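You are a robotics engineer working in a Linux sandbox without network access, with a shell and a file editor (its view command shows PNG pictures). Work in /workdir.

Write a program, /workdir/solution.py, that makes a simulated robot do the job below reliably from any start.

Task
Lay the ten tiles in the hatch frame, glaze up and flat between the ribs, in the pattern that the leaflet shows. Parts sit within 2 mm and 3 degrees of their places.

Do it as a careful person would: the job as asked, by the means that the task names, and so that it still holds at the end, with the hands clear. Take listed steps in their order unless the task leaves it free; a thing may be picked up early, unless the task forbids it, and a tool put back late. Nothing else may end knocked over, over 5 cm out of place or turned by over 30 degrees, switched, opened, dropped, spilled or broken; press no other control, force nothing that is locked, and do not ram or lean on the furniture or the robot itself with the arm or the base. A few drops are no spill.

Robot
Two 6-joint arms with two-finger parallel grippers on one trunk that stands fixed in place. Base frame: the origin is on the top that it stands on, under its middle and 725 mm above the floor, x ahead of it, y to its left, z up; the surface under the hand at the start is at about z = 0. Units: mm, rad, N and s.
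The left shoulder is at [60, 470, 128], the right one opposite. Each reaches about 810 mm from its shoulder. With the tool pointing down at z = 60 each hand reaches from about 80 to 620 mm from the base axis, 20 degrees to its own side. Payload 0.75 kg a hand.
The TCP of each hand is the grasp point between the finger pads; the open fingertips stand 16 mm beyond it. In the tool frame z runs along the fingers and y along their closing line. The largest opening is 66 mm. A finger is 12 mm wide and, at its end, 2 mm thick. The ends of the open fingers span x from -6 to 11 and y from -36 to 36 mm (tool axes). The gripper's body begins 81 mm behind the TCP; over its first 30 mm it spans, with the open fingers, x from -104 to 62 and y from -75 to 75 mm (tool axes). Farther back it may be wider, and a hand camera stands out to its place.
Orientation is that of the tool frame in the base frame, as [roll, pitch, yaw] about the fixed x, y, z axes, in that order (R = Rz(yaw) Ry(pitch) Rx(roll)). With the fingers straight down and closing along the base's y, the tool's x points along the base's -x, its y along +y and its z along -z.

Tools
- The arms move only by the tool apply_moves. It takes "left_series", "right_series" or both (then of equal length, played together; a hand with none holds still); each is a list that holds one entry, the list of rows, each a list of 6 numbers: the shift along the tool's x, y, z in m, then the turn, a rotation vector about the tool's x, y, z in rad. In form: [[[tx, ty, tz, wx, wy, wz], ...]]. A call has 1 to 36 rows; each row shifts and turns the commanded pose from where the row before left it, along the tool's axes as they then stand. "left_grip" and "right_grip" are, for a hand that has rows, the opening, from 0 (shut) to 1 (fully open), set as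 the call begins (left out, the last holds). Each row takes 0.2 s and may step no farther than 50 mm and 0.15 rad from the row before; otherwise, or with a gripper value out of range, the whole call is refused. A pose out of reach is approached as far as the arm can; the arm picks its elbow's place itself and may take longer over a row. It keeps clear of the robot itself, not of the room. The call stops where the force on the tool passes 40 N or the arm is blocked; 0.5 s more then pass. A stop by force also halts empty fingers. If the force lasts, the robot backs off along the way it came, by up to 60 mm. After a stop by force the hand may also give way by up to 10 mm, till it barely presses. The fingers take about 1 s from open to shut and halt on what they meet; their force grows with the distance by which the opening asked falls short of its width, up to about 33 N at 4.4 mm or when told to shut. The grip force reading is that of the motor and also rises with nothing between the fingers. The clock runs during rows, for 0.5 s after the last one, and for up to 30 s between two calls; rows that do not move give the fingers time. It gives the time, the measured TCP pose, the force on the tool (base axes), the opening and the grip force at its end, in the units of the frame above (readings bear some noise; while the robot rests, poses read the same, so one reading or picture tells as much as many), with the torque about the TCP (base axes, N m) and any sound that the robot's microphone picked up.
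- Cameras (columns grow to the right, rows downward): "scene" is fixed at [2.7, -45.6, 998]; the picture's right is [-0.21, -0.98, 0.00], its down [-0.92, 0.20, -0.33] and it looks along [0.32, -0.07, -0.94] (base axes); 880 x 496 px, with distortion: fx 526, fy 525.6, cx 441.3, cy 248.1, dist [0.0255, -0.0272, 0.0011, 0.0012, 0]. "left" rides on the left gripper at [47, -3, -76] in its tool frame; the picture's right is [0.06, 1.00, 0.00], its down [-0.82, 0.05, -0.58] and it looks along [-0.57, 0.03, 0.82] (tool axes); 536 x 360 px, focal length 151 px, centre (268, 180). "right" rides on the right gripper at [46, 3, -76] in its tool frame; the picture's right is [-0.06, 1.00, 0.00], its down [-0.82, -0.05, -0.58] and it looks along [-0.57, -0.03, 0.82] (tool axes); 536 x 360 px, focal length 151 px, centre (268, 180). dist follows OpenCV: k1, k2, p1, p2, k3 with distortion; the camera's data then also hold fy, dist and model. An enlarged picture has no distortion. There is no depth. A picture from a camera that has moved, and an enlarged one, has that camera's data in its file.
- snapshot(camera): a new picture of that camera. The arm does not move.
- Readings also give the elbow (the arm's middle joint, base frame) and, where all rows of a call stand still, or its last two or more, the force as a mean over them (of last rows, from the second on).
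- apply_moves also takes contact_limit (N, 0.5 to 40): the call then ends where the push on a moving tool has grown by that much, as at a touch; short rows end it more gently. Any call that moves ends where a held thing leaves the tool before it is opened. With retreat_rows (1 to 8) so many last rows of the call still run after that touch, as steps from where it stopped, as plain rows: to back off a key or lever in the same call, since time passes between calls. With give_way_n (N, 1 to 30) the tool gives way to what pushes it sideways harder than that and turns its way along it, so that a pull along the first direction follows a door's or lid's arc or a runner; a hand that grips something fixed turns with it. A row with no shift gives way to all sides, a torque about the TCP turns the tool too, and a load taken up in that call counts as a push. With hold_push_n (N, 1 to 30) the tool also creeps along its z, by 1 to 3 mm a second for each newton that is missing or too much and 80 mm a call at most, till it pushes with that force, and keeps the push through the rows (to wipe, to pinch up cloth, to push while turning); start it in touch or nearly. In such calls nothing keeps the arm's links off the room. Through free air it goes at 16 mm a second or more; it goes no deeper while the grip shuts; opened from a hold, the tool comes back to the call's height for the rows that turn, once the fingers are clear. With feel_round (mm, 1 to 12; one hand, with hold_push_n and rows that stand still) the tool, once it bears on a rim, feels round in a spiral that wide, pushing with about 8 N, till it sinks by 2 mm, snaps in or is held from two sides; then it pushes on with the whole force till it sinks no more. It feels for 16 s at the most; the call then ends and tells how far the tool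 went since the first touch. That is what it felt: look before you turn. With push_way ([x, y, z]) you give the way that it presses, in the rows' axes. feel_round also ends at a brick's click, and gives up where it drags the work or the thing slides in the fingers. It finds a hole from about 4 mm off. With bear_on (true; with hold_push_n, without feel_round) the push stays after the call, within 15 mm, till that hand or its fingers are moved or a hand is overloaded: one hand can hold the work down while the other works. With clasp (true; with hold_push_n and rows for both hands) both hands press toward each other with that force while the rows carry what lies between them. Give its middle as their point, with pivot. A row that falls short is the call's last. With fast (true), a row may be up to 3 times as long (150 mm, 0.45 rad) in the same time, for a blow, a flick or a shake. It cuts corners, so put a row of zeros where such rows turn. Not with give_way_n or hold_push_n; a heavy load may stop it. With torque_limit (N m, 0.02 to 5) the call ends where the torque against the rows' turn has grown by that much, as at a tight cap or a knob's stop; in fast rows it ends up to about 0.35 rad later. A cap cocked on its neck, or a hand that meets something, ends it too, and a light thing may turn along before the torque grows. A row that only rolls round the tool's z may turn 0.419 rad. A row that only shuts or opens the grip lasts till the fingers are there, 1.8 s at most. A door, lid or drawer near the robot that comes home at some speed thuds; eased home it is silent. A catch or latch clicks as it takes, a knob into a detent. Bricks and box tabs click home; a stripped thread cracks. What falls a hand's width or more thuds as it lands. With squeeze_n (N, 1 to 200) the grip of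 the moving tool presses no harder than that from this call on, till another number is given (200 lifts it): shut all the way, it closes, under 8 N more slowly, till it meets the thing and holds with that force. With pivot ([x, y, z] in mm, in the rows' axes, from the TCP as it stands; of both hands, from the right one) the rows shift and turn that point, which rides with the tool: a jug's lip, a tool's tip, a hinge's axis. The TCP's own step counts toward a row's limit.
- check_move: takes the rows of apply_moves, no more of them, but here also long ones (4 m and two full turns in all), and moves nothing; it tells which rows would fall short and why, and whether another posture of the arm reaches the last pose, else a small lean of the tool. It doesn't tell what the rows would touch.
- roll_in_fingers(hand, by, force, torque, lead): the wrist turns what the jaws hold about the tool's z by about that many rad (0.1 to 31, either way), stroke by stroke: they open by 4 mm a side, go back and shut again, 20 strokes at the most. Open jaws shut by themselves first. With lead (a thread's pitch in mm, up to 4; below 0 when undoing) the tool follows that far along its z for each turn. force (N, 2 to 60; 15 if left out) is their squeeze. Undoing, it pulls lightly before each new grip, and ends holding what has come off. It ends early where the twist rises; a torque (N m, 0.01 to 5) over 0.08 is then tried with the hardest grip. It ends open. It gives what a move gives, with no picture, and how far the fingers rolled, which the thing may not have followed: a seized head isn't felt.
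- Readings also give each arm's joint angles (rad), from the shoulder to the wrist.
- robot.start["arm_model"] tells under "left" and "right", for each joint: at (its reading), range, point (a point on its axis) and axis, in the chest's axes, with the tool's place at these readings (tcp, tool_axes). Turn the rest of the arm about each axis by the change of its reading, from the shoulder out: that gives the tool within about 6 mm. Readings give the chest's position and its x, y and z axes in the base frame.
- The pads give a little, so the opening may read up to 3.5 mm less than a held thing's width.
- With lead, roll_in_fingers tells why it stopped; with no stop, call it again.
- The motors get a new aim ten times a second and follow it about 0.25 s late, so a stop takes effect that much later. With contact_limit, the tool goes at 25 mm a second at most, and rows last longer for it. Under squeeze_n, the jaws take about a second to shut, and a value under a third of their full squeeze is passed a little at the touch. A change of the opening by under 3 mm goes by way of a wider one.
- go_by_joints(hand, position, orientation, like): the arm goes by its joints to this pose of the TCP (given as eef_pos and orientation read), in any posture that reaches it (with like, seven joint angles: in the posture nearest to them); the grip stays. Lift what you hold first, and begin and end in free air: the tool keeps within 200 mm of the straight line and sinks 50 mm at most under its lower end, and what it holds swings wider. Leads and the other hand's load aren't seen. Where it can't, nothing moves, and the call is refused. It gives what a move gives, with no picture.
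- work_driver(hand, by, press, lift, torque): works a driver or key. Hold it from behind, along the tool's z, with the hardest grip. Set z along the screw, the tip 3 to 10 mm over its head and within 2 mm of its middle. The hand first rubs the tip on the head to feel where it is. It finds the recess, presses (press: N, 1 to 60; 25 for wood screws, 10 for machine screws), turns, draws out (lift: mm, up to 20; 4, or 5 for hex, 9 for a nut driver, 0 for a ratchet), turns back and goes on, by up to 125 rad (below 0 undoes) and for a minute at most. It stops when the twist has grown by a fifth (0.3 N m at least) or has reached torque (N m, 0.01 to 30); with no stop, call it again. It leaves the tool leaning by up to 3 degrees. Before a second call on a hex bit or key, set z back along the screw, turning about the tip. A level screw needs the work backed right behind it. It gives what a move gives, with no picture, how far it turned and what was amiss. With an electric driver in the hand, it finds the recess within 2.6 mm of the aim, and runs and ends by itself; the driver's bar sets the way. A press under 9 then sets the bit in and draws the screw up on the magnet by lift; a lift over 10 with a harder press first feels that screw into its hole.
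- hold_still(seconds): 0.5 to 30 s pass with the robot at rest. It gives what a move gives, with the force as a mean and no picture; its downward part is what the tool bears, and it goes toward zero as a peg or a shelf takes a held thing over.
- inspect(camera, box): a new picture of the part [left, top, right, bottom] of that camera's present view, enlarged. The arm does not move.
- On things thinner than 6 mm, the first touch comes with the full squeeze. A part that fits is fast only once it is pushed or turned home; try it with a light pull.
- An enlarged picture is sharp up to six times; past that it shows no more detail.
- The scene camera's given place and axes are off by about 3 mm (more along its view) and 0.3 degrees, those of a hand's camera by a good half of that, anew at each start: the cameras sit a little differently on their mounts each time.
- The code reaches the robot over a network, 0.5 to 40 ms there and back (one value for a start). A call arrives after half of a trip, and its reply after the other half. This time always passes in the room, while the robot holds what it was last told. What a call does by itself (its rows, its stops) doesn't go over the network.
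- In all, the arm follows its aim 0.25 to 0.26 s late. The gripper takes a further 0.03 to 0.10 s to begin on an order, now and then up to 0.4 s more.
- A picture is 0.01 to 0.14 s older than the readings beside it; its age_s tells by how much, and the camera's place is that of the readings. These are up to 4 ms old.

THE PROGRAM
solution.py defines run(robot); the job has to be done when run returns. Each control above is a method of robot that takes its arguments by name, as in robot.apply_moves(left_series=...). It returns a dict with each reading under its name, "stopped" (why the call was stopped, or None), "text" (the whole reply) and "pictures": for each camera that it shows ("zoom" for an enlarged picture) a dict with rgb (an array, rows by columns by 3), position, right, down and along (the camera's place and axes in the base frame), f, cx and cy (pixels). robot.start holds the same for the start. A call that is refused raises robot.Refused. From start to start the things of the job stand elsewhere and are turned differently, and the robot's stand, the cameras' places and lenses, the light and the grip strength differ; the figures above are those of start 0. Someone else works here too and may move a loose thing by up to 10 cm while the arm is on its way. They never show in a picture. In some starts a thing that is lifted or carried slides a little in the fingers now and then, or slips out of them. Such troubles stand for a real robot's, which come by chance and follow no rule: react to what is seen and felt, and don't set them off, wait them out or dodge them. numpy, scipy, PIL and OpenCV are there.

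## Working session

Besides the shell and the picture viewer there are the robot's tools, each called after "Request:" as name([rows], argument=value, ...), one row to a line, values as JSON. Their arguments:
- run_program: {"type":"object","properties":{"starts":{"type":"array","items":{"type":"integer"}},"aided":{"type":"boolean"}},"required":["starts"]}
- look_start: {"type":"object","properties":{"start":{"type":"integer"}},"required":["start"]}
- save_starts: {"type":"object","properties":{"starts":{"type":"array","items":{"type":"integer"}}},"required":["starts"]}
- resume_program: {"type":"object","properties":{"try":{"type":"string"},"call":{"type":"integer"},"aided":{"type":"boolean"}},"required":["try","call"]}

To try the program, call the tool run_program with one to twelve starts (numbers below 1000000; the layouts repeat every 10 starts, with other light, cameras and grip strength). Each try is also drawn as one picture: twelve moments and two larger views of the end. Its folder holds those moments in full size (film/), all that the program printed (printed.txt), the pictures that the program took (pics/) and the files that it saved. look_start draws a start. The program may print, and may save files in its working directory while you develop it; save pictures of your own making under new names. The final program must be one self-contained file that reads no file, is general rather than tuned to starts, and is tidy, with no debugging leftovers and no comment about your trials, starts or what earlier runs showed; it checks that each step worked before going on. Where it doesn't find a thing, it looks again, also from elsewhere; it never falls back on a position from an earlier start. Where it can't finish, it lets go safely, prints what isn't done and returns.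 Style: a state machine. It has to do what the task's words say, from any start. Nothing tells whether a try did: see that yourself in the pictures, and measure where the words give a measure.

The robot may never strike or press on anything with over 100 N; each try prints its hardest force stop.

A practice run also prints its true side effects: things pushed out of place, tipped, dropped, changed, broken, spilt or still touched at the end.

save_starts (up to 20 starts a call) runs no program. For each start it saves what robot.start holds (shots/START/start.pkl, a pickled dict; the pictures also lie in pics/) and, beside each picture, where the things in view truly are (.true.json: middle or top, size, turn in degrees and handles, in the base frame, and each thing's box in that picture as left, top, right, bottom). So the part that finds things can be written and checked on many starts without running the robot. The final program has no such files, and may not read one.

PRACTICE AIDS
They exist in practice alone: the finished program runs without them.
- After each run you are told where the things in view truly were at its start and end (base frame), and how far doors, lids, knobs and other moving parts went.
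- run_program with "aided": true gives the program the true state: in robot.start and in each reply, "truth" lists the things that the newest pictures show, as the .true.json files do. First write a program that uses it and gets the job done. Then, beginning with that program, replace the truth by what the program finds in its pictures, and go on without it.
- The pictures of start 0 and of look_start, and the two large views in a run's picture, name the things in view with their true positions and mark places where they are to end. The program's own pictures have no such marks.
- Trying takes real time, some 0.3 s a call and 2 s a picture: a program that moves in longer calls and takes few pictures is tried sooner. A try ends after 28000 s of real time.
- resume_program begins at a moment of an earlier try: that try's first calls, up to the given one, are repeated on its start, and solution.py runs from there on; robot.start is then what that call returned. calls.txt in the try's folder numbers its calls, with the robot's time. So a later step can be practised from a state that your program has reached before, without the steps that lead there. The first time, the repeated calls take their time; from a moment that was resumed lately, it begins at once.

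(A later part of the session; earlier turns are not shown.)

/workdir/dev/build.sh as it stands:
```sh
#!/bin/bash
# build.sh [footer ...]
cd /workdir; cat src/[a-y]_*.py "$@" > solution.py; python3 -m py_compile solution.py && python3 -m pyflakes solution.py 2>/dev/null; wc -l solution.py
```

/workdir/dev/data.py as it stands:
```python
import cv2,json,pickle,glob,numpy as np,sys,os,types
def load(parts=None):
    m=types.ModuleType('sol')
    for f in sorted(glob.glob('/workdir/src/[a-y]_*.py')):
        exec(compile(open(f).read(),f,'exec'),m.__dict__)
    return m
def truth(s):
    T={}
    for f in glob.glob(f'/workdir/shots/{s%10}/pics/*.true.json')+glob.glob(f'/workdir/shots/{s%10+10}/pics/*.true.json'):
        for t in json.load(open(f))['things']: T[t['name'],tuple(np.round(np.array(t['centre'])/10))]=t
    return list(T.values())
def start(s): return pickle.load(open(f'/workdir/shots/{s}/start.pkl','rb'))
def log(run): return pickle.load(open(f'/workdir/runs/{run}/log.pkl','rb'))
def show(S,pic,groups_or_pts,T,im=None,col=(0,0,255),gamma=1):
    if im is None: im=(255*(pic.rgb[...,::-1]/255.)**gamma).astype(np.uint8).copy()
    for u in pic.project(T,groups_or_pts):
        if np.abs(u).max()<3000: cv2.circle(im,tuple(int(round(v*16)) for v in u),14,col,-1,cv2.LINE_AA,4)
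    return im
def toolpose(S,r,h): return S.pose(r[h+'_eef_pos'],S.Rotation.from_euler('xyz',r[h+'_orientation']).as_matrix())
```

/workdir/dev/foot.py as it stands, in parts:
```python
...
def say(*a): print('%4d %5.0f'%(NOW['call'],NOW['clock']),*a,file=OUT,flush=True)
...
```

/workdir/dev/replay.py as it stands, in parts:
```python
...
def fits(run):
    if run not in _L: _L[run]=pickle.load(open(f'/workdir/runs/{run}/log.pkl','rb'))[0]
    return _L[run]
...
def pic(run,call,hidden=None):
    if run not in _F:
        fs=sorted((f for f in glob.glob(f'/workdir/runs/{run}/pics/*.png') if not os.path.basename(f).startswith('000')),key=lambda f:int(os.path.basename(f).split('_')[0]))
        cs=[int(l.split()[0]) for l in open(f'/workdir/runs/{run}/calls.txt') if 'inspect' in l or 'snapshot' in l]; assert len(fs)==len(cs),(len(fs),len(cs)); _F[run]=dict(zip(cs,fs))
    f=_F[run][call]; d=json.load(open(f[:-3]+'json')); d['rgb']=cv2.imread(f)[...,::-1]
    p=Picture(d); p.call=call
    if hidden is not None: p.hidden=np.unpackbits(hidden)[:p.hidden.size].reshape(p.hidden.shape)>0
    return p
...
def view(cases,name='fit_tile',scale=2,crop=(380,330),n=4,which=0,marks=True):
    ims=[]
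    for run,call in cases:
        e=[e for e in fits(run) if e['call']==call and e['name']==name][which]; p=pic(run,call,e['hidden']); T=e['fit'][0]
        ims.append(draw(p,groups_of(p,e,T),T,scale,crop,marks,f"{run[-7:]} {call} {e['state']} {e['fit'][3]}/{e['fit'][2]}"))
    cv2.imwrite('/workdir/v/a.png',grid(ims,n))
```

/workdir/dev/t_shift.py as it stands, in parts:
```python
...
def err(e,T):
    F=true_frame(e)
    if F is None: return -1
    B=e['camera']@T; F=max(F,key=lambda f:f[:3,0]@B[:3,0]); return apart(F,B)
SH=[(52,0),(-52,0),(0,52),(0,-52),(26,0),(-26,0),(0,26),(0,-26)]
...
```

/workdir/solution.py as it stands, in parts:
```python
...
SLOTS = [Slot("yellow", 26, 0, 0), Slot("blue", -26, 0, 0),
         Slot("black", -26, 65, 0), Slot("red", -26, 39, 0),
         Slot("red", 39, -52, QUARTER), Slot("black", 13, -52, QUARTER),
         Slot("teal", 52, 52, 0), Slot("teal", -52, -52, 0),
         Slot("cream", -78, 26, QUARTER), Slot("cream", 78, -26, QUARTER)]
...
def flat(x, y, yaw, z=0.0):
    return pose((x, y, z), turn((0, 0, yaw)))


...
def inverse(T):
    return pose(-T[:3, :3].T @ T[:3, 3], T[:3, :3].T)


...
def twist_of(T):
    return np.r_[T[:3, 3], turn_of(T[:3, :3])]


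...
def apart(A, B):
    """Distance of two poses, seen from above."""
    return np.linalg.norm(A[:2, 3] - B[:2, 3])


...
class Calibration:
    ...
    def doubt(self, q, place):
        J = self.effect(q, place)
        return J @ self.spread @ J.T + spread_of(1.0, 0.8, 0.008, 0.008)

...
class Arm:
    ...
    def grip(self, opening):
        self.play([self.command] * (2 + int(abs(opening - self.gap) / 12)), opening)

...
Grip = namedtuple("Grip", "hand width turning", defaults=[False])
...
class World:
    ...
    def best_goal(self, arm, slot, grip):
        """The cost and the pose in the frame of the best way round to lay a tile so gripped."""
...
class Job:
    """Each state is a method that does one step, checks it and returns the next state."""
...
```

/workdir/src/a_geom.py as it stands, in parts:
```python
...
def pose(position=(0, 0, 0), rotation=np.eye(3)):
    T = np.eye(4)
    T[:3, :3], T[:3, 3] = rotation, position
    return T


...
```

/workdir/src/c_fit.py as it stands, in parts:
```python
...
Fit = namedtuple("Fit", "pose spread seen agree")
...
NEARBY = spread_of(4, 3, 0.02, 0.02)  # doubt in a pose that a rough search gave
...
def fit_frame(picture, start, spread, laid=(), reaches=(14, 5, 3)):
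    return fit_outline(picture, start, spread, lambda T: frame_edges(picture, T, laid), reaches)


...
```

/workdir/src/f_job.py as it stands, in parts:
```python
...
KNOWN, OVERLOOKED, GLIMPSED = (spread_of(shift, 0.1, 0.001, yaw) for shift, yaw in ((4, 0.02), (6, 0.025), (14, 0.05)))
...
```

```bash
cd /workdir
cat > dev/exp_cell.py <<'EOF'

# ======== development: shifts the frame's believed pose by one cell
RNG=np.random.default_rng(int(time.time())); SP={'blind':False}
TODO={SLOTS[k] for k in (RNG.integers(0,2),RNG.integers(2,6),RNG.integers(6,10))}
_carry=Job.carry_over
def carry_over(self):
    if self.slot in TODO:
        TODO.discard(self.slot); w=self.world
        for k in range(30):
            d=[(52,0),(-52,0),(52,0),(-52,0),(0,52),(0,-52),(26,0),(0,26)][RNG.integers(8)]
            keep=w.frame; w.frame=keep@flat(*(d+RNG.normal(0,2,2)),RNG.normal(0,.015))
            if w.best_goal(self.arm,self.slot,Grip(inverse(self.held),self.grip.width))[0]<6: break
            w.frame=keep
        SP['blind']=RNG.random()<.3; say('SPOIL frame',d,apart(w.frame,keep),SP)
    return _carry(self)
carry_over.__name__='carry_over'; Job.carry_over=carry_over
_spot=Job.spot_frame
def spot_frame(self,plan,doubt):
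    r=False if SP['blind'] and doubt is OVERLOOKED else _spot(self,plan,doubt); say('    spot',doubt[0,0],r,twist_of(self.world.frame)*DEG if r else ''); return r
Job.spot_frame=spot_frame
_cell=is_a_cell_off
def is_a_cell_off(*a):
    r=_cell(*a)
    if r: say('    VETO')
    return r
EOF
dev/build.sh dev/foot.py dev/exp_cell.py
```

```text
2115 solution.py
```

Request:
run_program(starts=[555553,45128,5123,2741,67369,1500,6364,23987], aided=true)

```text
start 555553: the program ran to its end; ended at 1276 s after 746 calls; force stops 0; side effects: none; picture: runs/030_start555553/film.png
truly, at the start (base frame, mm): hatch frame middle [289.0, -176.0, 7.0], turned -110.0 degrees; long tile middle [193.0, -386.0, 5.0], turned 12.0 degrees; long tile middle [473.0, 170.0, 5.0], turned -91.0 degrees; long tile middle [409.0, -482.0, 5.0], turned -116.0 degrees; long tile middle [175.0, 59.0, 5.0], turned 7.0 degrees; square tile middle [297.0, -396.0, 5.0], turned -54.0 degrees; square tile middle [383.0, 164.0, 5.0], turned -82.0 degrees; narrow tile middle [351.0, 34.0, 5.0], turned -53.0 degrees; narrow tile middle [472.0, -252.0, 5.0], turned -10.0 degrees; narrow tile middle [388.0, 274.0, 5.0], turned -24.0 degrees; narrow tile middle [373.0, -588.0, 5.0], turned 11.0 degrees; leaflet middle [660.0, -281.0, 133.0], turned -83.0 degrees
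truly, at the end (base frame, mm): hatch frame middle [288.0, -176.0, 7.0], turned -110.0 degrees; long tile middle [250.0, -106.0, 13.0], turned 70.0 degrees; long tile middle [312.0, -240.0, 13.0], turned 70.0 degrees; long tile middle [332.0, -109.0, 13.0], turned 160.0 degrees; long tile middle [230.0, -238.0, 13.0], turned 160.0 degrees; square tile middle [289.0, -149.0, 13.0], turned -20.0 degrees; square tile middle [271.0, -198.0, 13.0], turned -20.0 degrees; narrow tile middle [227.0, -168.0, 13.0], turned 160.0 degrees; narrow tile middle [219.0, -192.0, 13.0], turned -20.0 degrees; narrow tile middle [326.0, -163.0, 13.0], turned -110.0 degrees; narrow tile middle [350.0, -171.0, 13.0], turned 70.0 degrees; leaflet middle [660.0, -281.0, 133.0], turned -83.0 degrees
All ten tiles are laid.

start 45128: the program ran to its end; ended at 1170 s after 733 calls; force stops 0; side effects: none; picture: runs/030_start45128/film.png
truly, at the start (base frame, mm): hatch frame middle [351.0, -144.0, 7.0], turned -98.0 degrees; long tile middle [162.0, -330.0, 5.0], turned -2.0 degrees; long tile middle [525.0, 144.0, 5.0], turned -101.0 degrees; long tile middle [488.0, -403.0, 5.0], turned -92.0 degrees; long tile middle [272.0, 32.0, 5.0], turned -1.0 degrees; square tile middle [266.0, -433.0, 5.0], turned -110.0 degrees; square tile middle [422.0, 185.0, 5.0], turned -119.0 degrees; narrow tile middle [460.0, 21.0, 5.0], turned -77.0 degrees; narrow tile middle [402.0, -398.0, 5.0], turned -27.0 degrees; narrow tile middle [281.0, 201.0, 5.0], turned 14.0 degrees; narrow tile middle [370.0, -515.0, 5.0], turned 25.0 degrees; leaflet middle [641.0, -235.0, 133.0], turned -92.0 degrees
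truly, at the end (base frame, mm): hatch frame middle [351.0, -144.0, 7.0], turned -98.0 degrees; long tile middle [298.0, -84.0, 13.0], turned 83.0 degrees; long tile middle [387.0, -201.0, 13.0], turned 82.0 degrees; long tile middle [307.0, -216.0, 13.0], turned -8.0 degrees; long tile middle [379.0, -69.0, 13.0], turned -8.0 degrees; square tile middle [346.0, -117.0, 13.0], turned -9.0 degrees; square tile middle [340.0, -168.0, 13.0], turned -98.0 degrees; narrow tile middle [290.0, -148.0, 13.0], turned -8.0 degrees; narrow tile middle [384.0, -122.0, 13.0], turned -98.0 degrees; narrow tile middle [286.0, -174.0, 13.0], turned 172.0 degrees; narrow tile middle [410.0, -126.0, 13.0], turned 82.0 degrees
All ten tiles are laid.

start 5123: the program ran to its end; ended at 898 s after 559 calls; force stops 0; side effects: none; picture: runs/030_start5123/film.png
truly, at the start (base frame, mm): hatch frame middle [289.0, -176.0, 7.0], turned -110.0 degrees; long tile middle [193.0, -386.0, 5.0], turned 12.0 degrees; long tile middle [473.0, 170.0, 5.0], turned -91.0 degrees; long tile middle [409.0, -482.0, 5.0], turned -116.0 degrees; long tile middle [175.0, 59.0, 5.0], turned 7.0 degrees; square tile middle [297.0, -396.0, 5.0], turned -54.0 degrees; square tile middle [383.0, 164.0, 5.0], turned -82.0 degrees; narrow tile middle [351.0, 34.0, 5.0], turned -53.0 degrees; narrow tile middle [472.0, -252.0, 5.0], turned -10.0 degrees; narrow tile middle [388.0, 274.0, 5.0], turned -24.0 degrees; narrow tile middle [373.0, -588.0, 5.0], turned 11.0 degrees; leaflet middle [660.0, -281.0, 133.0], turned -83.0 degrees
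truly, at the end (base frame, mm): hatch frame middle [289.0, -176.0, 7.0], turned -110.0 degrees; long tile middle [312.0, -240.0, 13.0], turned -110.0 degrees; long tile middle [249.0, -107.0, 13.0], turned 70.0 degrees; long tile middle [331.0, -108.0, 13.0], turned 160.0 degrees; long tile middle [230.0, -238.0, 13.0], turned 160.0 degrees; square tile middle [289.0, -149.0, 13.0], turned -20.0 degrees; square tile middle [272.0, -197.0, 13.0], turned -20.0 degrees; narrow tile middle [227.0, -168.0, 13.0], turned -20.0 degrees; narrow tile middle [219.0, -192.0, 13.0], turned -20.0 degrees; narrow tile middle [326.0, -162.0, 13.0], turned -110.0 degrees; narrow tile middle [351.0, -170.0, 13.0], turned 71.0 degrees; leaflet middle [660.0, -281.0, 133.0], turned -83.0 degrees
carry_over was interrupted: stopped in row 10 (right hand): the held thing left the tool; the commanded pose is now the measured one
set_down was interrupted: stopped in row 5 (right hand): the held thing left the tool; the commanded pose is now the measured one
All ten tiles are laid.

start 2741: the program ran to its end; ended at 865 s after 521 calls; force stops 0; side effects: none; picture: runs/030_start2741/film.png
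truly, at the start (base frame, mm): hatch frame middle [279.0, -131.0, 7.0], turned -94.0 degrees; long tile middle [244.0, -306.0, 5.0], turned -14.0 degrees; long tile middle [521.0, 135.0, 5.0], turned -57.0 degrees; long tile middle [413.0, -519.0, 5.0], turned -69.0 degrees; long tile middle [183.0, 68.0, 5.0], turned -5.0 degrees; square tile middle [320.0, -490.0, 5.0], turned -75.0 degrees; square tile middle [334.0, 123.0, 5.0], turned -95.0 degrees; narrow tile middle [412.0, 84.0, 5.0], turned -52.0 degrees; narrow tile middle [352.0, -360.0, 5.0], turned 25.0 degrees; narrow tile middle [208.0, 192.0, 5.0], turned -1.0 degrees; narrow tile middle [266.0, -559.0, 5.0], turned 33.0 degrees; leaflet middle [623.0, -213.0, 133.0], turned -108.0 degrees
truly, at the end (base frame, mm): hatch frame middle [338.0, -132.0, 7.0], turned -93.0 degrees; long tile middle [378.0, -187.0, 13.0], turned -94.0 degrees; long tile middle [281.0, -77.0, 13.0], turned -93.0 degrees; long tile middle [298.0, -208.0, 13.0], turned 176.0 degrees; long tile middle [361.0, -55.0, 13.0], turned -4.0 degrees; square tile middle [331.0, -106.0, 13.0], turned -3.0 degrees; square tile middle [328.0, -158.0, 13.0], turned -94.0 degrees; narrow tile middle [277.0, -141.0, 13.0], turned -4.0 degrees; narrow tile middle [370.0, -108.0, 13.0], turned 87.0 degrees; narrow tile middle [275.0, -167.0, 13.0], turned 177.0 degrees; narrow tile middle [396.0, -110.0, 13.0], turned 86.0 degrees
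seek_frame was interrupted: stopped in row 13 (right hand): the held thing left the tool; the commanded pose is now the measured one
All ten tiles are laid.

start 67369: the program ran to its end; ended at 712 s after 466 calls; force stops 0; side effects: none; picture: runs/030_start67369/film.png
truly, at the start (base frame, mm): hatch frame middle [335.0, -118.0, 7.0], turned -92.0 degrees; long tile middle [395.0, -291.0, 5.0], turned -2.0 degrees; long tile middle [454.0, 200.0, 5.0], turned -91.0 degrees; long tile middle [394.0, -533.0, 5.0], turned -81.0 degrees; long tile middle [153.0, 52.0, 5.0], turned -13.0 degrees; square tile middle [269.0, -408.0, 5.0], turned -87.0 degrees; square tile middle [177.0, 177.0, 5.0], turned -114.0 degrees; narrow tile middle [318.0, 129.0, 5.0], turned -119.0 degrees; narrow tile middle [421.0, -375.0, 5.0], turned -23.0 degrees; narrow tile middle [354.0, 196.0, 5.0], turned 36.0 degrees; narrow tile middle [296.0, -597.0, 5.0], turned -4.0 degrees; leaflet middle [614.0, -256.0, 133.0], turned -105.0 degrees
truly, at the end (base frame, mm): hatch frame middle [335.0, -118.0, 7.0], turned -92.0 degrees; long tile middle [377.0, -171.0, 13.0], turned -92.0 degrees; long tile middle [276.0, -64.0, 13.0], turned 89.0 degrees; long tile middle [355.0, -40.0, 13.0], turned -2.0 degrees; long tile middle [298.0, -195.0, 13.0], turned 178.0 degrees; square tile middle [328.0, -93.0, 13.0], turned -2.0 degrees; square tile middle [326.0, -143.0, 13.0], turned 178.0 degrees; narrow tile middle [274.0, -130.0, 13.0], turned 178.0 degrees; narrow tile middle [366.0, -93.0, 13.0], turned -92.0 degrees; narrow tile middle [274.0, -155.0, 13.0], turned 178.0 degrees; narrow tile middle [393.0, -93.0, 13.0], turned 88.0 degrees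; leaflet middle [614.0, -256.0, 133.0], turned -105.0 degrees
All ten tiles are laid.

start 1500: the program ran to its end; ended at 1174 s after 737 calls; force stops 0; side effects: none; picture: runs/030_start1500/film.png
truly, at the start (base frame, mm): hatch frame middle [294.0, -190.0, 7.0], turned -88.0 degrees; long tile middle [260.0, -356.0, 5.0], turned 5.0 degrees; long tile middle [522.0, 86.0, 5.0], turned -60.0 degrees; long tile middle [469.0, -467.0, 5.0], turned -67.0 degrees; long tile middle [266.0, -13.0, 5.0], turned 25.0 degrees; square tile middle [211.0, -460.0, 5.0], turned -70.0 degrees; square tile middle [287.0, 184.0, 5.0], turned -63.0 degrees; narrow tile middle [351.0, 94.0, 5.0], turned -97.0 degrees; narrow tile middle [375.0, -346.0, 5.0], turned 15.0 degrees; narrow tile middle [181.0, 125.0, 5.0], turned 17.0 degrees; narrow tile middle [380.0, -445.0, 5.0], turned -12.0 degrees; leaflet middle [667.0, -254.0, 133.0], turned -86.0 degrees
truly, at the end (base frame, mm): hatch frame middle [294.0, -190.0, 7.0], turned -88.0 degrees; long tile middle [339.0, -241.0, 13.0], turned -88.0 degrees; long tile middle [232.0, -140.0, 13.0], turned -88.0 degrees; long tile middle [262.0, -269.0, 13.0], turned -178.0 degrees; long tile middle [309.0, -112.0, 13.0], turned 1.0 degrees; square tile middle [285.0, -165.0, 13.0], turned 1.0 degrees; square tile middle [286.0, -216.0, 13.0], turned -179.0 degrees; narrow tile middle [234.0, -205.0, 13.0], turned 2.0 degrees; narrow tile middle [323.0, -163.0, 13.0], turned -88.0 degrees; narrow tile middle [235.0, -231.0, 13.0], turned -178.0 degrees; narrow tile middle [350.0, -163.0, 13.0], turned -88.0 degrees
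All ten tiles are laid.

start 6364: the program ran to its end; ended at 1030 s after 592 calls; force stops 0; side effects: none; picture: runs/030_start6364/film.png
truly, at the start (base frame, mm): hatch frame middle [358.0, 73.0, 7.0], turned -124.0 degrees; long tile middle [152.0, -33.0, 5.0], turned -11.0 degrees; long tile middle [478.0, 437.0, 5.0], turned -95.0 degrees; long tile middle [430.0, -255.0, 5.0], turned -85.0 degrees; long tile middle [211.0, 272.0, 5.0], turned -2.0 degrees; square tile middle [278.0, -145.0, 5.0], turned -57.0 degrees; square tile middle [257.0, 432.0, 5.0], turned -95.0 degrees; narrow tile middle [483.0, 329.0, 5.0], turned -96.0 degrees; narrow tile middle [487.0, -107.0, 5.0], turned -31.0 degrees; narrow tile middle [341.0, 505.0, 5.0], turned 8.0 degrees; narrow tile middle [184.0, -248.0, 5.0], turned -22.0 degrees; leaflet middle [680.0, 74.0, 133.0], turned -92.0 degrees
truly, at the end (base frame, mm): hatch frame middle [359.0, 73.0, 7.0], turned -124.0 degrees; long tile middle [366.0, 6.0, 13.0], turned -124.0 degrees; long tile middle [337.0, 150.0, 13.0], turned -124.0 degrees; long tile middle [287.0, 27.0, 13.0], turned -34.0 degrees; long tile middle [417.0, 127.0, 13.0], turned -34.0 degrees; square tile middle [367.0, 99.0, 13.0], turned 146.0 degrees; square tile middle [337.0, 56.0, 13.0], turned -124.0 degrees; narrow tile middle [301.0, 96.0, 13.0], turned 146.0 degrees; narrow tile middle [287.0, 74.0, 13.0], turned 146.0 degrees; narrow tile middle [398.0, 77.0, 13.0], turned -124.0 degrees; narrow tile middle [421.0, 63.0, 13.0], turned -124.0 degrees
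All ten tiles are laid.

start 23987: the program ran to its end; ended at 770 s after 474 calls; force stops 0; side effects: none; picture: runs/030_start23987/film.png
truly, at the start (base frame, mm): hatch frame middle [321.0, -71.0, 7.0], turned -87.0 degrees; long tile middle [296.0, -265.0, 5.0], turned 18.0 degrees; long tile middle [474.0, 254.0, 5.0], turned -105.0 degrees; long tile middle [448.0, -390.0, 5.0], turned -105.0 degrees; long tile middle [237.0, 136.0, 5.0], turned 7.0 degrees; square tile middle [255.0, -359.0, 5.0], turned -80.0 degrees; square tile middle [282.0, 220.0, 5.0], turned -99.0 degrees; narrow tile middle [370.0, 171.0, 5.0], turned -85.0 degrees; narrow tile middle [452.0, -236.0, 5.0], turned -17.0 degrees; narrow tile middle [185.0, 254.0, 5.0], turned -35.0 degrees; narrow tile middle [348.0, -392.0, 5.0], turned -23.0 degrees; leaflet middle [661.0, -113.0, 133.0], turned -96.0 degrees
truly, at the end (base frame, mm): hatch frame middle [321.0, -73.0, 7.0], turned -87.0 degrees; long tile middle [367.0, -122.0, 13.0], turned -87.0 degrees; long tile middle [258.0, -24.0, 13.0], turned 93.0 degrees; long tile middle [291.0, -152.0, 13.0], turned 3.0 degrees; long tile middle [335.0, 6.0, 13.0], turned 3.0 degrees; square tile middle [311.0, -47.0, 13.0], turned 3.0 degrees; square tile middle [314.0, -99.0, 13.0], turned -177.0 degrees; narrow tile middle [261.0, -89.0, 13.0], turned 3.0 degrees; narrow tile middle [350.0, -45.0, 13.0], turned -87.0 degrees; narrow tile middle [263.0, -114.0, 13.0], turned 3.0 degrees; narrow tile middle [376.0, -44.0, 13.0], turned -87.0 degrees
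All ten tiles are laid.
```

```bash
cd /workdir; cp dev/sol_027.py solution.py; python3 dev/story.py $(cd runs; ls -d 030_*) | cut -c1-330; grep -c VETO runs/030_*/log.txt; cat dev/verify027.py | tail -30
```

```text
== 030_start1500 survey@0
28 93s yellow(26,0): Al g down Ar g spoil@62 c seek_frame@64 set_back@66 c seek_frame@68 set_back@70 c seek_frame@72 set_back@74 down survey@81 Ar g c lay(4) [0.4/-0.2]
138 294s blue(-26,0): Ar g c lay(4) [0.2/-0.1]
167 328s black(-26,65): Ar49 g c lay(3) [0.5/0.8?] rub [0.8/-0.1]
203 378s red(-26,39): Ar49 g c lay(2) [0.4/0.4]
227 413s red(39,-52): Al49 g down Ar23 g c lay(2) [0.2/0.5]
270 484s black(13,-52): Al23 g down Ar49 g spoil@300 c seek_frame@302 set_back@304 c seek_frame@306 set_back@308 c seek_frame@310 set_back@312 down survey@318 yelr [0.4/0.1] blur [0.4/0.1] blar [1.1/0.1] redr [0.5/0.3] redr [0.2/0.6] Ar49 g c lay(4) [0.5/1.2?] rub [0.7/1.4]
403 712s teal(52,52): Ar g c lay(6) [0.7/0.9]
444 763s teal(-52,-52): Al g blocked@459 Al g down Ar g spoil@492 c seek_frame@494 set_back@496 c seek_frame@498 set_back@500 c seek_frame@502 set_back@504 down survey@510 yelr [0.4/-0.1] blur [0.2/0.0] blar [0.5/1.0] redr [0.4/0.3] redr [0.5/0.3] blar [0.7/1.1] tear [0.8/-0.0] Ar g c lay(3) [1.0/0.1]
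596 986s cream(-78,26): Ar g c lay(5) [1.2/2.4 RIDE2/21?] rub [0.5/-0.2]
645 1040s cream(78,-26): Ar g c lay(4) [0.2/0.6]
676 1086s review@676 yelr [0.6/0.1] blur [0.4/0.1] blar [n1 0.9/1.0] redr [0.6/-0.1] redr [0.4/0.3] blar [n1 0.2/1.4] tear [0.6/-0.1] tear [1.1/0.4] crer [0.4/0.4] crer [0.3/0.2]
736 1168s review@736
 737 1174 real 1513 cpu 140
== 030_start23987 survey@0
11 37s yellow(26,0): Al g down Ar g spoil@42 c seek_frame@44 set_back@46 c lay(3) [0.7/-0.2]
61 111s blue(-26,0): Ar g c lay(3) [0.8/-0.1]
84 141s black(-26,65): Ar49 g c lay(2) [0.8/1.1?] rub [0.5/0.9]
118 189s red(-26,39): Ar49 g c lay(4) [0.6/0.7]
146 226s red(39,-52): Al23 g down Ar23 g spoil@172 c seek_frame@174 set_back@176 c lay(3) [0.6/0.4]
195 318s black(13,-52): Al23 g down Ar49 g c lay(6) [1.2/3.8?] rub [1.4/4.1?] rub [0.4/1.6]
279 435s teal(52,52): Ar g spoil@291 c seek_frame@293 set_back@295 c lay(3) [0.7/-0.4]
313 503s teal(-52,-52): Al g c lay(2) [0.4/0.7]
341 557s cream(-78,26): Al g c lay(3) [0.7/-0.2]
369 603s cream(78,-26): Ar g c lay(5) [0.3/-0.1]
411 654s review@411 yelr [0.3/0.2] blur [0.6/-0.2] blar [0.5/0.6] redr [0.4/0.2] redr [0.7/0.3] blar [0.4/1.1] tear [0.7/0.1] tear [0.7/0.2] crel [0.5/0.2] crer [0.4/0.2]
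473 766s review@473
 474 770 real 982 cpu 88
== 030_start2741 survey@0
25 73s yellow(26,0): Al g down Ar g spoil@52 c seek_frame@54 set_back@56 c lay(2) [0.5/-0.1]
69 141s blue(-26,0): Ar g c lay(2) [0.4/0.0]
94 174s black(-26,65): Ar23 g c lay(3) [0.3/1.1?] rub [0.4/0.2]
128 222s red(-26,39): Ar49 g c lay(2) [0.8/0.1]
153 266s red(39,-52): Al49 g down Ar23 g spoil@185 c seek_frame@188 set_back@190 c lay(4) [0.8/0.3]
212 368s black(13,-52): Al49 g down Ar49 g c lay(3) [0.9/1.4?] rub [1.4/3.7?] rub [1.1/4.2?] rub [1.0/1.2]
286 480s teal(52,52): Ar g spoil@300 c seek_frame@302 STOP@303:slip recover@303 seek_tile@305 survey@307 Ar Ar(6) g c lay(2) [0.4/0.2]
353 614s teal(-52,-52): Al g blocked@361 down Ar g c lay(3) [0.7/0.1]
396 676s cream(-78,26): Ar g c lay(3) [1.0/-1.0]
421 705s cream(78,-26): Ar g c lay(3) [0.5/0.2]
448 749s review@448 yelr [0.7/-0.1] blur [0.5/-0.1] blar [0.5/0.7] redr [0.7/-0.3] redr [0.7/0.5] blar [1.6/0.6] tear [0.5/-0.4] tear [0.8/0.2] crer [n1 0.3/0.9?] crer [0.4/0.3]
509 836s cream(-78,26): Ar(3) rub [0.6/-0.1]
520 860s review@520
 521 864 real 1069 cpu 94
== 030_start45128 survey@0
28 92s yellow(26,0): Al g down Ar g spoil@57 c lay(5) [n1 3.0/5.0 RIDE6/23?] Ar(5) g c lay(5) [0.4/-0.1]
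109 201s blue(-26,0): Ar g c lay(2) [0.4/0.0]
132 235s black(-26,65): Ar23 g c lay(4) [0.3/0.3?] rub [0.7/0.1]
172 288s red(-26,39): Ar49 g spoil@180 c seek_frame@182 set_back@184 c seek_frame@186 set_back@188 c seek_frame@190 set_back@192 down survey@199 yelr [0.4/-0.1] blur [0.4/-0.2] blar [0.8/0.3] Ar49 g c lay(4) [0.6/0.3]
269 475s red(39,-52): Al49 g down Ar23 g c lay(5) [0.3/0.5]
324 557s black(13,-52): Al23 g down Ar49 g c lay(3) [0.3/1.5?] rub [0.7/1.6]
385 648s teal(52,52): Al g down Ar g c lay(5) [0.5/-0.1]
447 743s teal(-52,-52): Ar g down Ar g c lay(5) [0.4/0.9]
503 814s cream(-78,26): Ar g spoil@516 c seek_frame@518 set_back@520 c seek_frame@522 set_back@524 c seek_frame@526 set_back@528 down survey@535 yelr [0.3/-0.2] blur [0.6/0.0] blar [1.1/0.9] redr [0.6/-0.0] redr [0.1/0.3] blar [0.6/1.6] tear [0.5/-0.2] tear [0.3/0.1] Ar g c lay(4) [0.4/-0.4]
646 1046s cream(78,-26): Ar g c lay(4) [0.4/0.0]
672 1080s review@672 yelr [0.2/0.2] blur [0.5/-0.0] blar [0.9/1.1] redr [0.7/-0.2] redr [0.4/0.2] blar [n1 0.4/0.6] tear [0.4/-0.1] tear [0.8/0.2] crer [0.2/0.5] crer [0.2/0.3]
732 1164s review@732
 733 1170 real 1428 cpu 127
== 030_start5123 survey@0
26 79s yellow(26,0): Al g down Ar g c lay(4) [0.3/0.0]
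74 146s blue(-26,0): Ar g spoil@88 c STOP@89:slip recover@89 seek_tile@91 Ar Ar(10) g c lay(3) [0.4/0.1]
126 220s black(-26,65): Ar49 g spoil@134 c seek_frame@136 set_back@138 c lay(5) [1.9/2.9 RIDE9/21?] rub [0.7/-0.0]
173 295s red(-26,39): Al49 g down Ar49 g c recover@210 down STOP@213:slip recover@213 seek_tile@215 Ar23 topple@220 seek_tile@224 Ar23(3) rub [n1 1.9/0.4 RIDE58/32?] Ar49(3) rub [n1 5.1/-1.3 RIDE90/31?] Ar49 topple@251 seek_tile@255 Ar49(3) rub blocked@264 [0.7/0.1]
272 488s red(39,-52): Ar23 g c lay(6) [0.4/0.1]
307 527s black(13,-52): Ar49 g c lay(2) [1.6/3.7 RIDE7/21?] rub [1.7/3.9?] rub [0.8/1.9]
346 586s teal(52,52): Ar g c lay(3) [0.6/0.7]
376 630s teal(-52,-52): Al g down Ar g c lay(3) [0.6/1.1?] rub [0.9/0.7]
434 714s cream(-78,26): Ar g spoil@445 c seek_frame@447 set_back@449 c lay(4) [0.7/0.0]
468 769s cream(78,-26): Ar g c lay(3) [0.6/-0.1]
498 810s review@498 yelr [0.3/-0.1] blur [0.6/-0.1] blar [0.6/1.5] redr [0.8/-0.4] redr [0.5/0.1] blar [0.5/2.1] tear [0.4/0.2] tear [0.3/0.2] crer [0.9/0.2] crer [0.4/-0.1]
558 892s review@558
 559 898 real 1111 cpu 105
== 030_start555553 survey@0
38 129s yellow(26,0): Al g down Ar Ar g spoil@68 c seek_frame@70 set_back@72 c seek_frame@74 set_back@76 c seek_frame@78 set_back@80 down survey@87 Ar g c lay(3) [0.2/-0.2]
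126 294s blue(-26,0): Ar g c lay(3) [0.3/-0.1]
149 321s black(-26,65): Ar49 g c lay(3) [0.7/0.3?] rub [0.3/0.4]
182 375s red(-26,39): Al23 Al49 g down Ar49 g c lay(2) [0.6/0.4]
229 444s red(39,-52): Ar23 g c lay(4) [0.4/0.1]
264 487s black(13,-52): Ar49 Ar49 g spoil@281 c seek_frame@283 set_back@285 c seek_frame@287 set_back@289 c seek_frame@291 set_back@293 down survey@300 yelr [0.2/-0.1] blur [0.4/-0.2] blar [0.3/0.5] redr [0.5/0.2] redr [0.6/0.1] Ar49 g blocked@378 Ar23 g blocked@389 Ar23 g c lay(4) [0.5/1.7?] rub [0.6/2.2?] rub [0.6/1.6]
440 810s teal(52,52): Al g down Ar g c lay(4) [0.8/1.6?] rub [0.8/1.4]
497 901s teal(-52,-52): Ar g spoil@508 c seek_frame@511 set_back@513 c seek_frame@515 set_back@517 c seek_frame@519 set_back@521 down survey@529 yelr [0.3/-0.0] blur [0.3/0.0] blar [0.2/1.0] redr [0.4/0.1] redr [0.6/0.3] blar [0.5/1.4] tear [0.8/0.4] Ar g c lay(4) [1.1/0.4]
631 1112s cream(-78,26): Ar g c lay(3) [0.6/-0.2]
658 1147s cream(78,-26): Ar g c lay(3) [0.5/0.3]
685 1186s review@685 yelr [0.3/0.1] blur [0.4/0.1] blar [0.5/1.1] redr [0.4/-0.4] redr [0.5/0.5] blar [0.8/1.3] tear [0.3/-0.1] tear [0.9/0.0] crer [0.6/0.5] crer [0.3/0.2]
745 1270s review@745
 746 1276 real 1580 cpu 155
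== 030_start6364 survey@0
10 27s yellow(26,0): Al g c lay(4) [0.3/-0.2]
40 70s blue(-26,0): Ar seek_tile@42 Ar g down Al g spoil@74 c seek_frame@76 set_back@78 c seek_frame@80 set_back@82 c seek_frame@84 set_back@86 down survey@93 yell [0.3/-0.2] Al g c lay(3) [0.2/-0.1]
138 278s black(-26,65): Ar49 g down Al23 g c lay(4) [0.7/0.1?] rub [0.3/0.9]
198 365s red(-26,39): Al49 g c lay(3) [0.4/0.6]
229 422s red(39,-52): Ar23 g down Al23 g blocked@262 spoil@264 c seek_frame@266 set_back@268 c seek_frame@270 set_back@272 c seek_frame@274 set_back@276 down survey@283 yell [0.3/-0.1] blul [0.3/-0.2] blal [0.5/0.6] redl [0.4/0.2] Al23 g c lay(3) [0.4/0.3]
351 641s black(13,-52): Al23 g c lay recover@365 set_back@368 c lay(4) [0.6/2.8?] rub [0.7/2.5?] rub [0.4/2.4]
405 714s teal(52,52): Al g c lay(5) [0.5/0.5]
442 771s teal(-52,-52): Al g c lay(3) [0.8/-0.4]
465 802s cream(-78,26): Al g c lay(5) [0.8/0.3]
496 850s cream(78,-26): Ar g spoil@504 c seek_frame@506 set_back@508 c lay(4) [0.5/0.8]
528 909s review@528 yell [0.8/-0.0] blul [0.4/-0.1] blal [1.6/1.3] redl [0.8/-0.3] redl [0.3/0.4] blal [0.4/1.7] teal [0.8/0.3] teal [1.0/0.4] crel [0.7/0.1] crel [0.5/0.3]
591 1022s review@591
 592 1030 real 1273 cpu 108
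== 030_start67369 survey@0
11 34s yellow(26,0): Al g down Ar g c lay(3) [0.4/0.2]
54 95s blue(-26,0): Ar g spoil@66 c lay(3) [0.3/-0.1]
84 130s black(-26,65): Ar23 g c lay(4) [0.2/0.4?] rub [0.4/0.5]
127 188s red(-26,39): Ar49 g c lay(3) [0.6/0.4]
157 227s red(39,-52): Al49 g down Ar23 g spoil@187 c seek_frame@190 set_back@192 c lay(4) [0.3/0.2]
212 325s black(13,-52): Al49 g down Ar49 g c lay(2) [0.9/2.2?] rub [0.5/1.9]
265 401s teal(52,52): Ar g spoil@273 c seek_frame@275 set_back@277 c lay(3) [0.6/-0.9]
295 465s teal(-52,-52): Al g c lay(3) [1.0/0.5]
331 518s cream(-78,26): Ar g c lay(4) [1.0/1.9 RIDE1/20?] rub [1.6/-0.0]
375 576s cream(78,-26): Ar g c lay(4) [0.6/0.3]
405 620s review@405 yelr [0.6/0.3] blur [0.6/0.2] blar [0.2/0.9] redr [0.8/-0.0] redr [0.4/0.6] blar [0.8/1.4] tear [0.5/-0.2] tear [1.0/0.8] crer [0.9/-0.1] crer [0.7/-0.0]
465 708s review@465
 466 712 real 890 cpu 87
runs/030_start1500/log.txt:2
runs/030_start23987/log.txt:1
runs/030_start2741/log.txt:0
runs/030_start45128/log.txt:1
runs/030_start5123/log.txt:1
runs/030_start555553/log.txt:2
runs/030_start6364/log.txt:3
runs/030_start67369/log.txt:0
import numpy as np
E={
1500:[(294,-190,-88),(339,-241,-88),(232,-140,-88),(262,-269,-178),(309,-112,2),(285,-165,1),(286,-216,-178),(234,-205,2),(323,-164,-88),(235,-231,-178),(350,-163,-88)],
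2741:[(279,-132,-95),(319,-187,-95),(223,-75,-94),(238,-206,175),(303,-56,-5),(273,-105,-5),(269,-157,-96),(218,-139,-5),(311,-108,85),(216,-166,-5),(338,-111,85)],
3982:[(315,-111,-101),(348,-171,-101),(265,-49,79),(347,-38,-11),(266,-181,169),(311,-84,-10),(301,-135,169),(253,-112,-11),(349,-91,79),(248,-138,170),(374,-96,79)],
5123:[(288,-176,-110),(312,-240,-110),(249,-107,-110),(331,-109,160),(229,-237,160),(289,-149,-20),(272,-198,-20),(227,-168,-20),(219,-192,-20),(326,-162,-110),(350,-171,70)],
6364:[(359,73,-124),(366,6,-124),(338,149,-124),(286,28,-34),(417,127,-34),(366,98,146),(337,57,146),(301,96,146),(287,74,146),(398,77,-124),(420,63,-124)],
8505:[(305,-189,-94),(344,-244,-94),(248,-133,-94),(265,-264,176),(328,-113,-4),(298,-163,-94),(295,-215,-94),(244,-198,-4),(242,-224,-4),(337,-166,-94),(364,-167,86)],
11746:[(329,67,-102),(361,7,78),(282,130,78),(279,-2,-12),(363,139,168),(327,94,-103),(315,43,168),(390,80,-102),(262,42,-12),(365,85,78),(268,67,-12)],
23987:[(321,-71,-87),(367,-120,-87),(258,-23,93),(291,-151,3),(333,7,3),(311,-46,3),(313,-98,-177),(261,-87,3),(349,-43,-87),(263,-113,3),(375,-42,-87)],
45128:[(351,-144,-98),(298,-85,82),(387,-201,82),(306,-216,-8),(379,-69,-8),(346,-117,-9),(339,-168,-98),(290,-148,-8),(384,-121,-98),(286,-174,173),(410,-126,83)],
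67369:[(335,-117,-92),(377,-170,-92),(276,-64,88),(354,-40,-2),(298,-194,-1),(327,-91,-2),(325,-142,-92),(274,-129,178),(366,-92,-92),(274,-154,179),(392,-93,88)],
120450:[(294,-190,-88),(339,-241,-89),(232,-140,92),(262,-269,-178),(309,-112,2),(285,-165,-88),(286,-216,-88),(234,-205,-179),(323,-164,-88),(234,-231,-178),(350,-163,-88)],
555553:[(287,-179,-110),(311,-242,-110),(248,-109,-110),(330,-111,160),(228,-240,160),(288,-152,-20),(271,-200,-20),(227,-170,-20),(218,-194,-20),(324,-165,-110),(350,-173,70)]}
S=[("yellow",26,0,0),("blue",-26,0,0),("black",-26,65,0),("red",-26,39,0),("red",39,-52,90),("black",13,-52,90),("teal",52,52,0),("teal",-52,-52,0),("cream",-78,26,90),("cream",78,-26,90)]
for s,e in E.items():
    a=np.radians(e[0][2]); R=np.array([[np.cos(a),-np.sin(a)],[np.sin(a),np.cos(a)]]); c=np.array(e[0][:2])-8.5*R[:,1]
    d=[];an=[];names=[];used=set()
    for t in e[1:]:
        p=R.T@(np.array(t[:2])-c); k=min(range(10),key=lambda k:np.hypot(*(p-S[k][1:3]))); used.add(k)
        per=90 if k<2 else 180
        d.append(np.hypot(*(p-S[k][1:3]))); an.append(abs((t[2]-e[0][2]-S[k][3]+per/2)%per-per/2)); names.append(S[k][0])
    print(s,len(used),'max off %.1f mm'%max(d),'max turn %.0f'%max(an),np.round(d,1),' '.join(names))
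```

```bash
cd /workdir; awk '$1>=57 && $1<=84' runs/030_start45128/log.txt | grep -v "drive\|tile [0-9]" | cut -c1-160; cd dev; cat > t.py <<'EOF'
from replay import *
for run in ('030_start2741','029_start2741'):
    last=None
    for e in fits(run):
        T=e['truth']
        if not T: continue
        T=T['things'] if isinstance(T,dict) else T
        F=[t for t in T if 'frame' in t['name']]
        if F and (last is None or np.linalg.norm(np.array(F[0]['centre'])-last)>3): last=np.array(F[0]['centre']); print(run,e['call'],e['state'],last,F[0]['yaw'],'hand cam',e['camera'][:3,3])
EOF
python3 t.py; awk '$1>=296 && $1<=325' ../runs/030_start2741/log.txt | grep -v "tile [0-9]" | cut -c1-170
```

```text
  57   141 SPOIL frame (-52, 0) 51.407399181984076 {'blind': False}
  57   141 CARRY_OVER hand in tile [   1.2    0.     4.7    0.3   -0.  -180. ] gap 47.8
  59   144     frame 184/194 moved [ 4.1 -0.3  0.3  0.   0.3  0.6]
  59   144 LAY hand in tile [   1.1   -0.     4.4    0.4   -0.2 -179.8] gap 47.8
  61   146     frame 170/202 moved [ 2.3  0.2  0.3 -0.1  0.1 -0.1]
  61   146    offset 2.55 15.9 16.1 [ 2.5 -1.7 16.  -0.2 -0.1  0.1]
  62   147      settle [-2.  -2.3 -1.  -0.1  0.2 -0.1] -> [ 0.7 -0.1 -1.2  0.6 -0.5 -0.1]
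  63   147     frame 160/198 moved [ 2.6 -0.1  0.1 -0.   0.   0.1]
  63   147    offset 2.62 15.6 16.5 [ 2.6  0.7 16.1  0.5  0.6  0. ]
  64   149      settle [ 0.3 -2.7 -1.1  0.6 -0.5 -0. ] -> [-0.3 -0.3  0.3  0.3  0.4 -0. ]
  65   149     frame 162/200 moved [ 2.3  0.2 -0.   0.1  0.1 -0. ]
  65   149    offset 2.62 14.5 15.1 [ 2.6 -0.1 14.8 -0.4  0.4  0.1]
  66   150      settle [-0.4 -2.6  0.2  0.4  0.4 -0.1] -> [ 0.6 -0.6 -0.   0.7 -0.3 -0.1]
  67   150     frame 161/199 moved [ 1.4 -0.1 -0.1 -0.  -0.   0.1]
  67   150    offset 1.82 14.7 15.5 [ 1.8  0.7 15.1  0.2  0.8  0. ]
  69   152     frame 128/143 moved [ 0.3  0.1  0.  -0.  -0.   0. ]
  69   152    offset 0.59 3.4 3.5 [-0.6 -0.4  3.5  0.   0.2  0.1]
  70   154 CHECK 
  73   158     frame 152/261 moved [-1.  -0.3 -0.7 -0.3 -0.1 -0.1]
  73   158     frame 166/275 moved [ 4.  -0.4 -0.6 -0.4  0.  -0.1]
  73   158     frame 164/239 moved [ 1.6  0.9  6.  -2.3 -0.1  0. ]
  73   158     frame 163/238 moved [ 1.8 -0.6  4.   0.4 -0.6 -0.3]
  73   158     frame 164/238 moved [ 1.6 -1.   4.3  0.6 -0.7 -0.2]
  73   158     frame 219/259 moved [ 0.3  0.2  0.3 -0.4 -0.2 -0.1]
  73   158     VETO
  75   163     frame 157/228 moved [-2.3 -1.8  0.9  0.2 -0.   0.1]
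  75   163    verdict 1 3.0 -1.1 5.0
  75   163    TRUE yellow tilt 6 z [8.0, 23.0] at [-34.9   0.2] rubs 0 -> choose NO
  75   163 CHOOSE 
  75   163 APPROACH Slot(colour='yellow', x=26, y=0, yaw=0) right <yellow> [ 340.8 -126.4    9.6] r=444 direct=True width 49 grip [  0.   0.   5.   0.   0. 180.
  77   167     frame 189/259 moved [ 2.1  1.1 -1.1 -0.  -0.  -0.1]
  77   167     frame 248/253 moved [ 0.6 -1.4  5.8  0.1 -0.1  0.1]
  77   167    offset 82.86 -0.5 5.4 [ -33.9    0.5    2.5    9.9   -1.  -179.5]
  77   167    offset 82.86 -0.5 5.4 [ 0.5 33.9  2.5 -4.5  5.4 90.1]
  77   167    offset 34.15 -0.5 5.4 [33.9 -0.5  2.5  0.6  6.3  0.2]
  77   167    offset 82.68 -0.5 5.4 [ -0.5 -33.9   2.5   5.4   4.5 -89.7]
  77   167    offset 34.15 -0.5 5.4 [33.9 -0.5  2.5  0.6  6.3  0.2]
  77   167 GRASP  ODD [('square', [344.0, -134.0, 16.0], -97.0, 6)]
  83   176 CARRY_OVER hand in tile [ -0.5   0.    4.6   0.1   0.  180. ] gap 48.1
030_start2741 1 survey [ 279. -131.    7.] -94.0 hand cam [245.2  -1.7 282.1]
030_start2741 43 approach [ 339. -132.    7.] -93.0 hand cam [307.3   9.2 149.3]
029_start2741 1 survey [ 279. -131.    7.] -94.0 hand cam [245.2  -1.7 282.1]
 296   491       drive r [1.2 0.7 1.2] miss [-0.8 -0.1 -0.6] at [ 248.9 -310.4    5. ] gap 65.3
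 297   492       drive r [0.8 0.2 0.6] miss [1.1 0.7 0.1] at [ 250.7 -309.6    5.7] gap 65.3
 297   492      settle [ 1.2  0.7  1.2  0.1 -0.1 -0.1] -> [-1.  -0.7 -0.1 -0.5  0.6 -0.1]
 300   496       drive r [ 0.1  0.4 39.5] miss [-1.2 -1.3 -1.4] at [ 249.  -310.6   43.8] gap 48.2
 300   496 SPOIL frame (0, -52) 51.77282891092568 {'blind': False}
 300   496 CARRY_OVER hand in tile [-0.3  0.   5.2 -0.   0.4  0. ] gap 48.2
 301   500       drive r [ 84.6 124.9   9.8] miss [-0.8 -0.9  0.1] at [ 335.5 -188.6   53.3] gap 48.2
 302   500     frame 29/88 moved [ 3.5 -2.3 -0.2 -0.1 -0.2 -0. ]
 302   500     frame 24/82 moved [-0.6 -2.7  0.9 -0.6  0.6  1.8]
 302   500     frame 32/96 moved [-0.7  2.  -1.9  1.4 -0.3  1. ]
 302   500     frame 27/82 moved [ 0.3  1.3 -2.6  0.1  0.4  1.6]
 302   500 SEEK_FRAME 
 303   506   STOPPED stopped in row 13 (right hand): the held thing left the tool; the commanded pose is now the measured one
 303   506 RECOVER 
 305   511 SEEK_TILE 
 306   514       drive r [-16.7 -29.9  97.9] miss [3.5 3.3 3.5] at [ 306.8 -340.3  153.5] gap 66.1
 307   514 CHOOSE 
 307   514 SURVEY 
 308   515       drive l [ 0.8 -0.3  0.5] miss [ 2.5 -0.   2.6] at [302.4 516.8 222.7] gap 62.7
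 309   523       drive r [  -1.8 -176.3   66.4] miss [0.2 0.3 2.3] at [ 300.3 -516.8  222.3] gap 66.1
 310   523     spot 36.0 True [ 342.2 -149.6    0.    -0.    -0.   -94. ]
 310   523 CALIBRATE loose 4 frame [ 342.2 -149.6    0.    -0.    -0.   -94. ]
 310   523 LIST_TILES loose 4 frame [ 342.2 -149.6    0.    -0.    -0.   -94. ]
 311   529       drive l [ 56.5 -90.  -51.8] miss [ 1.7 -0.7  1.5] at [360.9 421.  171.5] gap 62.7
 313   532       drive l [  11.6 -254.1    0.3] miss [1.2 0.9 1.2] at [367.6 161.4 171.2] gap 62.7
 315   534       drive l [-177.6  -24.2   -2.3] miss [ 2.  -2.   2.3] at [187.2 132.6 172.4] gap 62.7
 318   543       drive l [102.2 370.2  46.1] miss [-1.6 -1.  -0.5] at [298.4 516.  219.5] gap 62.7
 319   549       drive r [-71.2 354.2 -51.9] miss [-1.5  0.4 -0.3] at [ 237.1 -159.2  169.7] gap 66.1
 322   560       drive r [129.5   2.2   0.4] miss [ 2.  -0.7 -0.4] at [ 368.3 -161.1  169.6] gap 66.1
 323   560    LISTED [('teal', 338, -314), ('teal', 522, 127), ('cream', 425, -539), ('cream', 194, 58)]
 323   560 CHOOSE 
 323   560 APPROACH Slot(colour='teal', x=52, y=52, yaw=0) right <teal> [ 337.8 -313.8    0. ] r=319 direct=True width 49 grip [0. 0. 5. 0. 0. 0.] ODD [('long t', [326.0,
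 325   570       drive r [ -22.4 -159.9 -122.4] miss [0.4 2.  0.6] at [ 342.7 -318.5   48.2] gap 66.1
```

```bash
cd /workdir/dev; cat > t.py <<'EOF'
from t_shift import *
run='030_start45128'
view([(run,59),(run,67)],name='fit_frame',scale=1.5,crop=None,n=2,which=0)
for call in (59,61,67):
    e=[e for e in fits(run) if e['call']==call and e['name']=='fit_frame'][0]; f=Fit(*e['fit']); p=pic(run,call,e['hidden'])
    print(call,'%d/%d'%(f.agree,f.seen),'err %.0f'%err(e,f.pose),np.sqrt(np.diag(f.spread))*DEG)
    for s in SH:
        g=fit_frame(p,f.pose@pose((*s,0)),NEARBY,[]); print('   ',s,'%d/%d err %.0f'%(g.agree,g.seen,err(e,g.pose)))
EOF
python3 t.py
```

```text
59 184/194 err 48 [0.1 0.1 0.2 0.1 0.1 0.1]
    (52, 0) 214/255 err 5
    (-52, 0) 69/89 err 104
    (0, 52) 96/136 err 69
    (0, -52) 109/161 err 74
    (26, 0) 189/250 err 22
    (-26, 0) 122/201 err 71
    (0, 26) 90/185 err 52
    (0, -26) 82/222 err 52
61 170/202 err 46 [0.1 0.1 0.1 0.1 0.1 0.1]
    (52, 0) 206/269 err 6
    (-52, 0) 63/86 err 105
    (0, 52) 100/132 err 67
    (0, -52) 104/142 err 72
    (26, 0) 193/245 err 24
    (-26, 0) 128/210 err 72
    (0, 26) 88/166 err 56
    (0, -26) 73/175 err 56
67 161/199 err 40 [0.1 0.1 0.1 0.1 0.1 0.1]
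    (52, 0) 184/261 err 13
    (-52, 0) 72/99 err 91
    (0, 52) 95/121 err 63
    (0, -52) 108/153 err 66
    (26, 0) 193/244 err 12
    (-26, 0) 126/227 err 63
    (0, 26) 89/170 err 43
    (0, -26) 81/196 err 47
```

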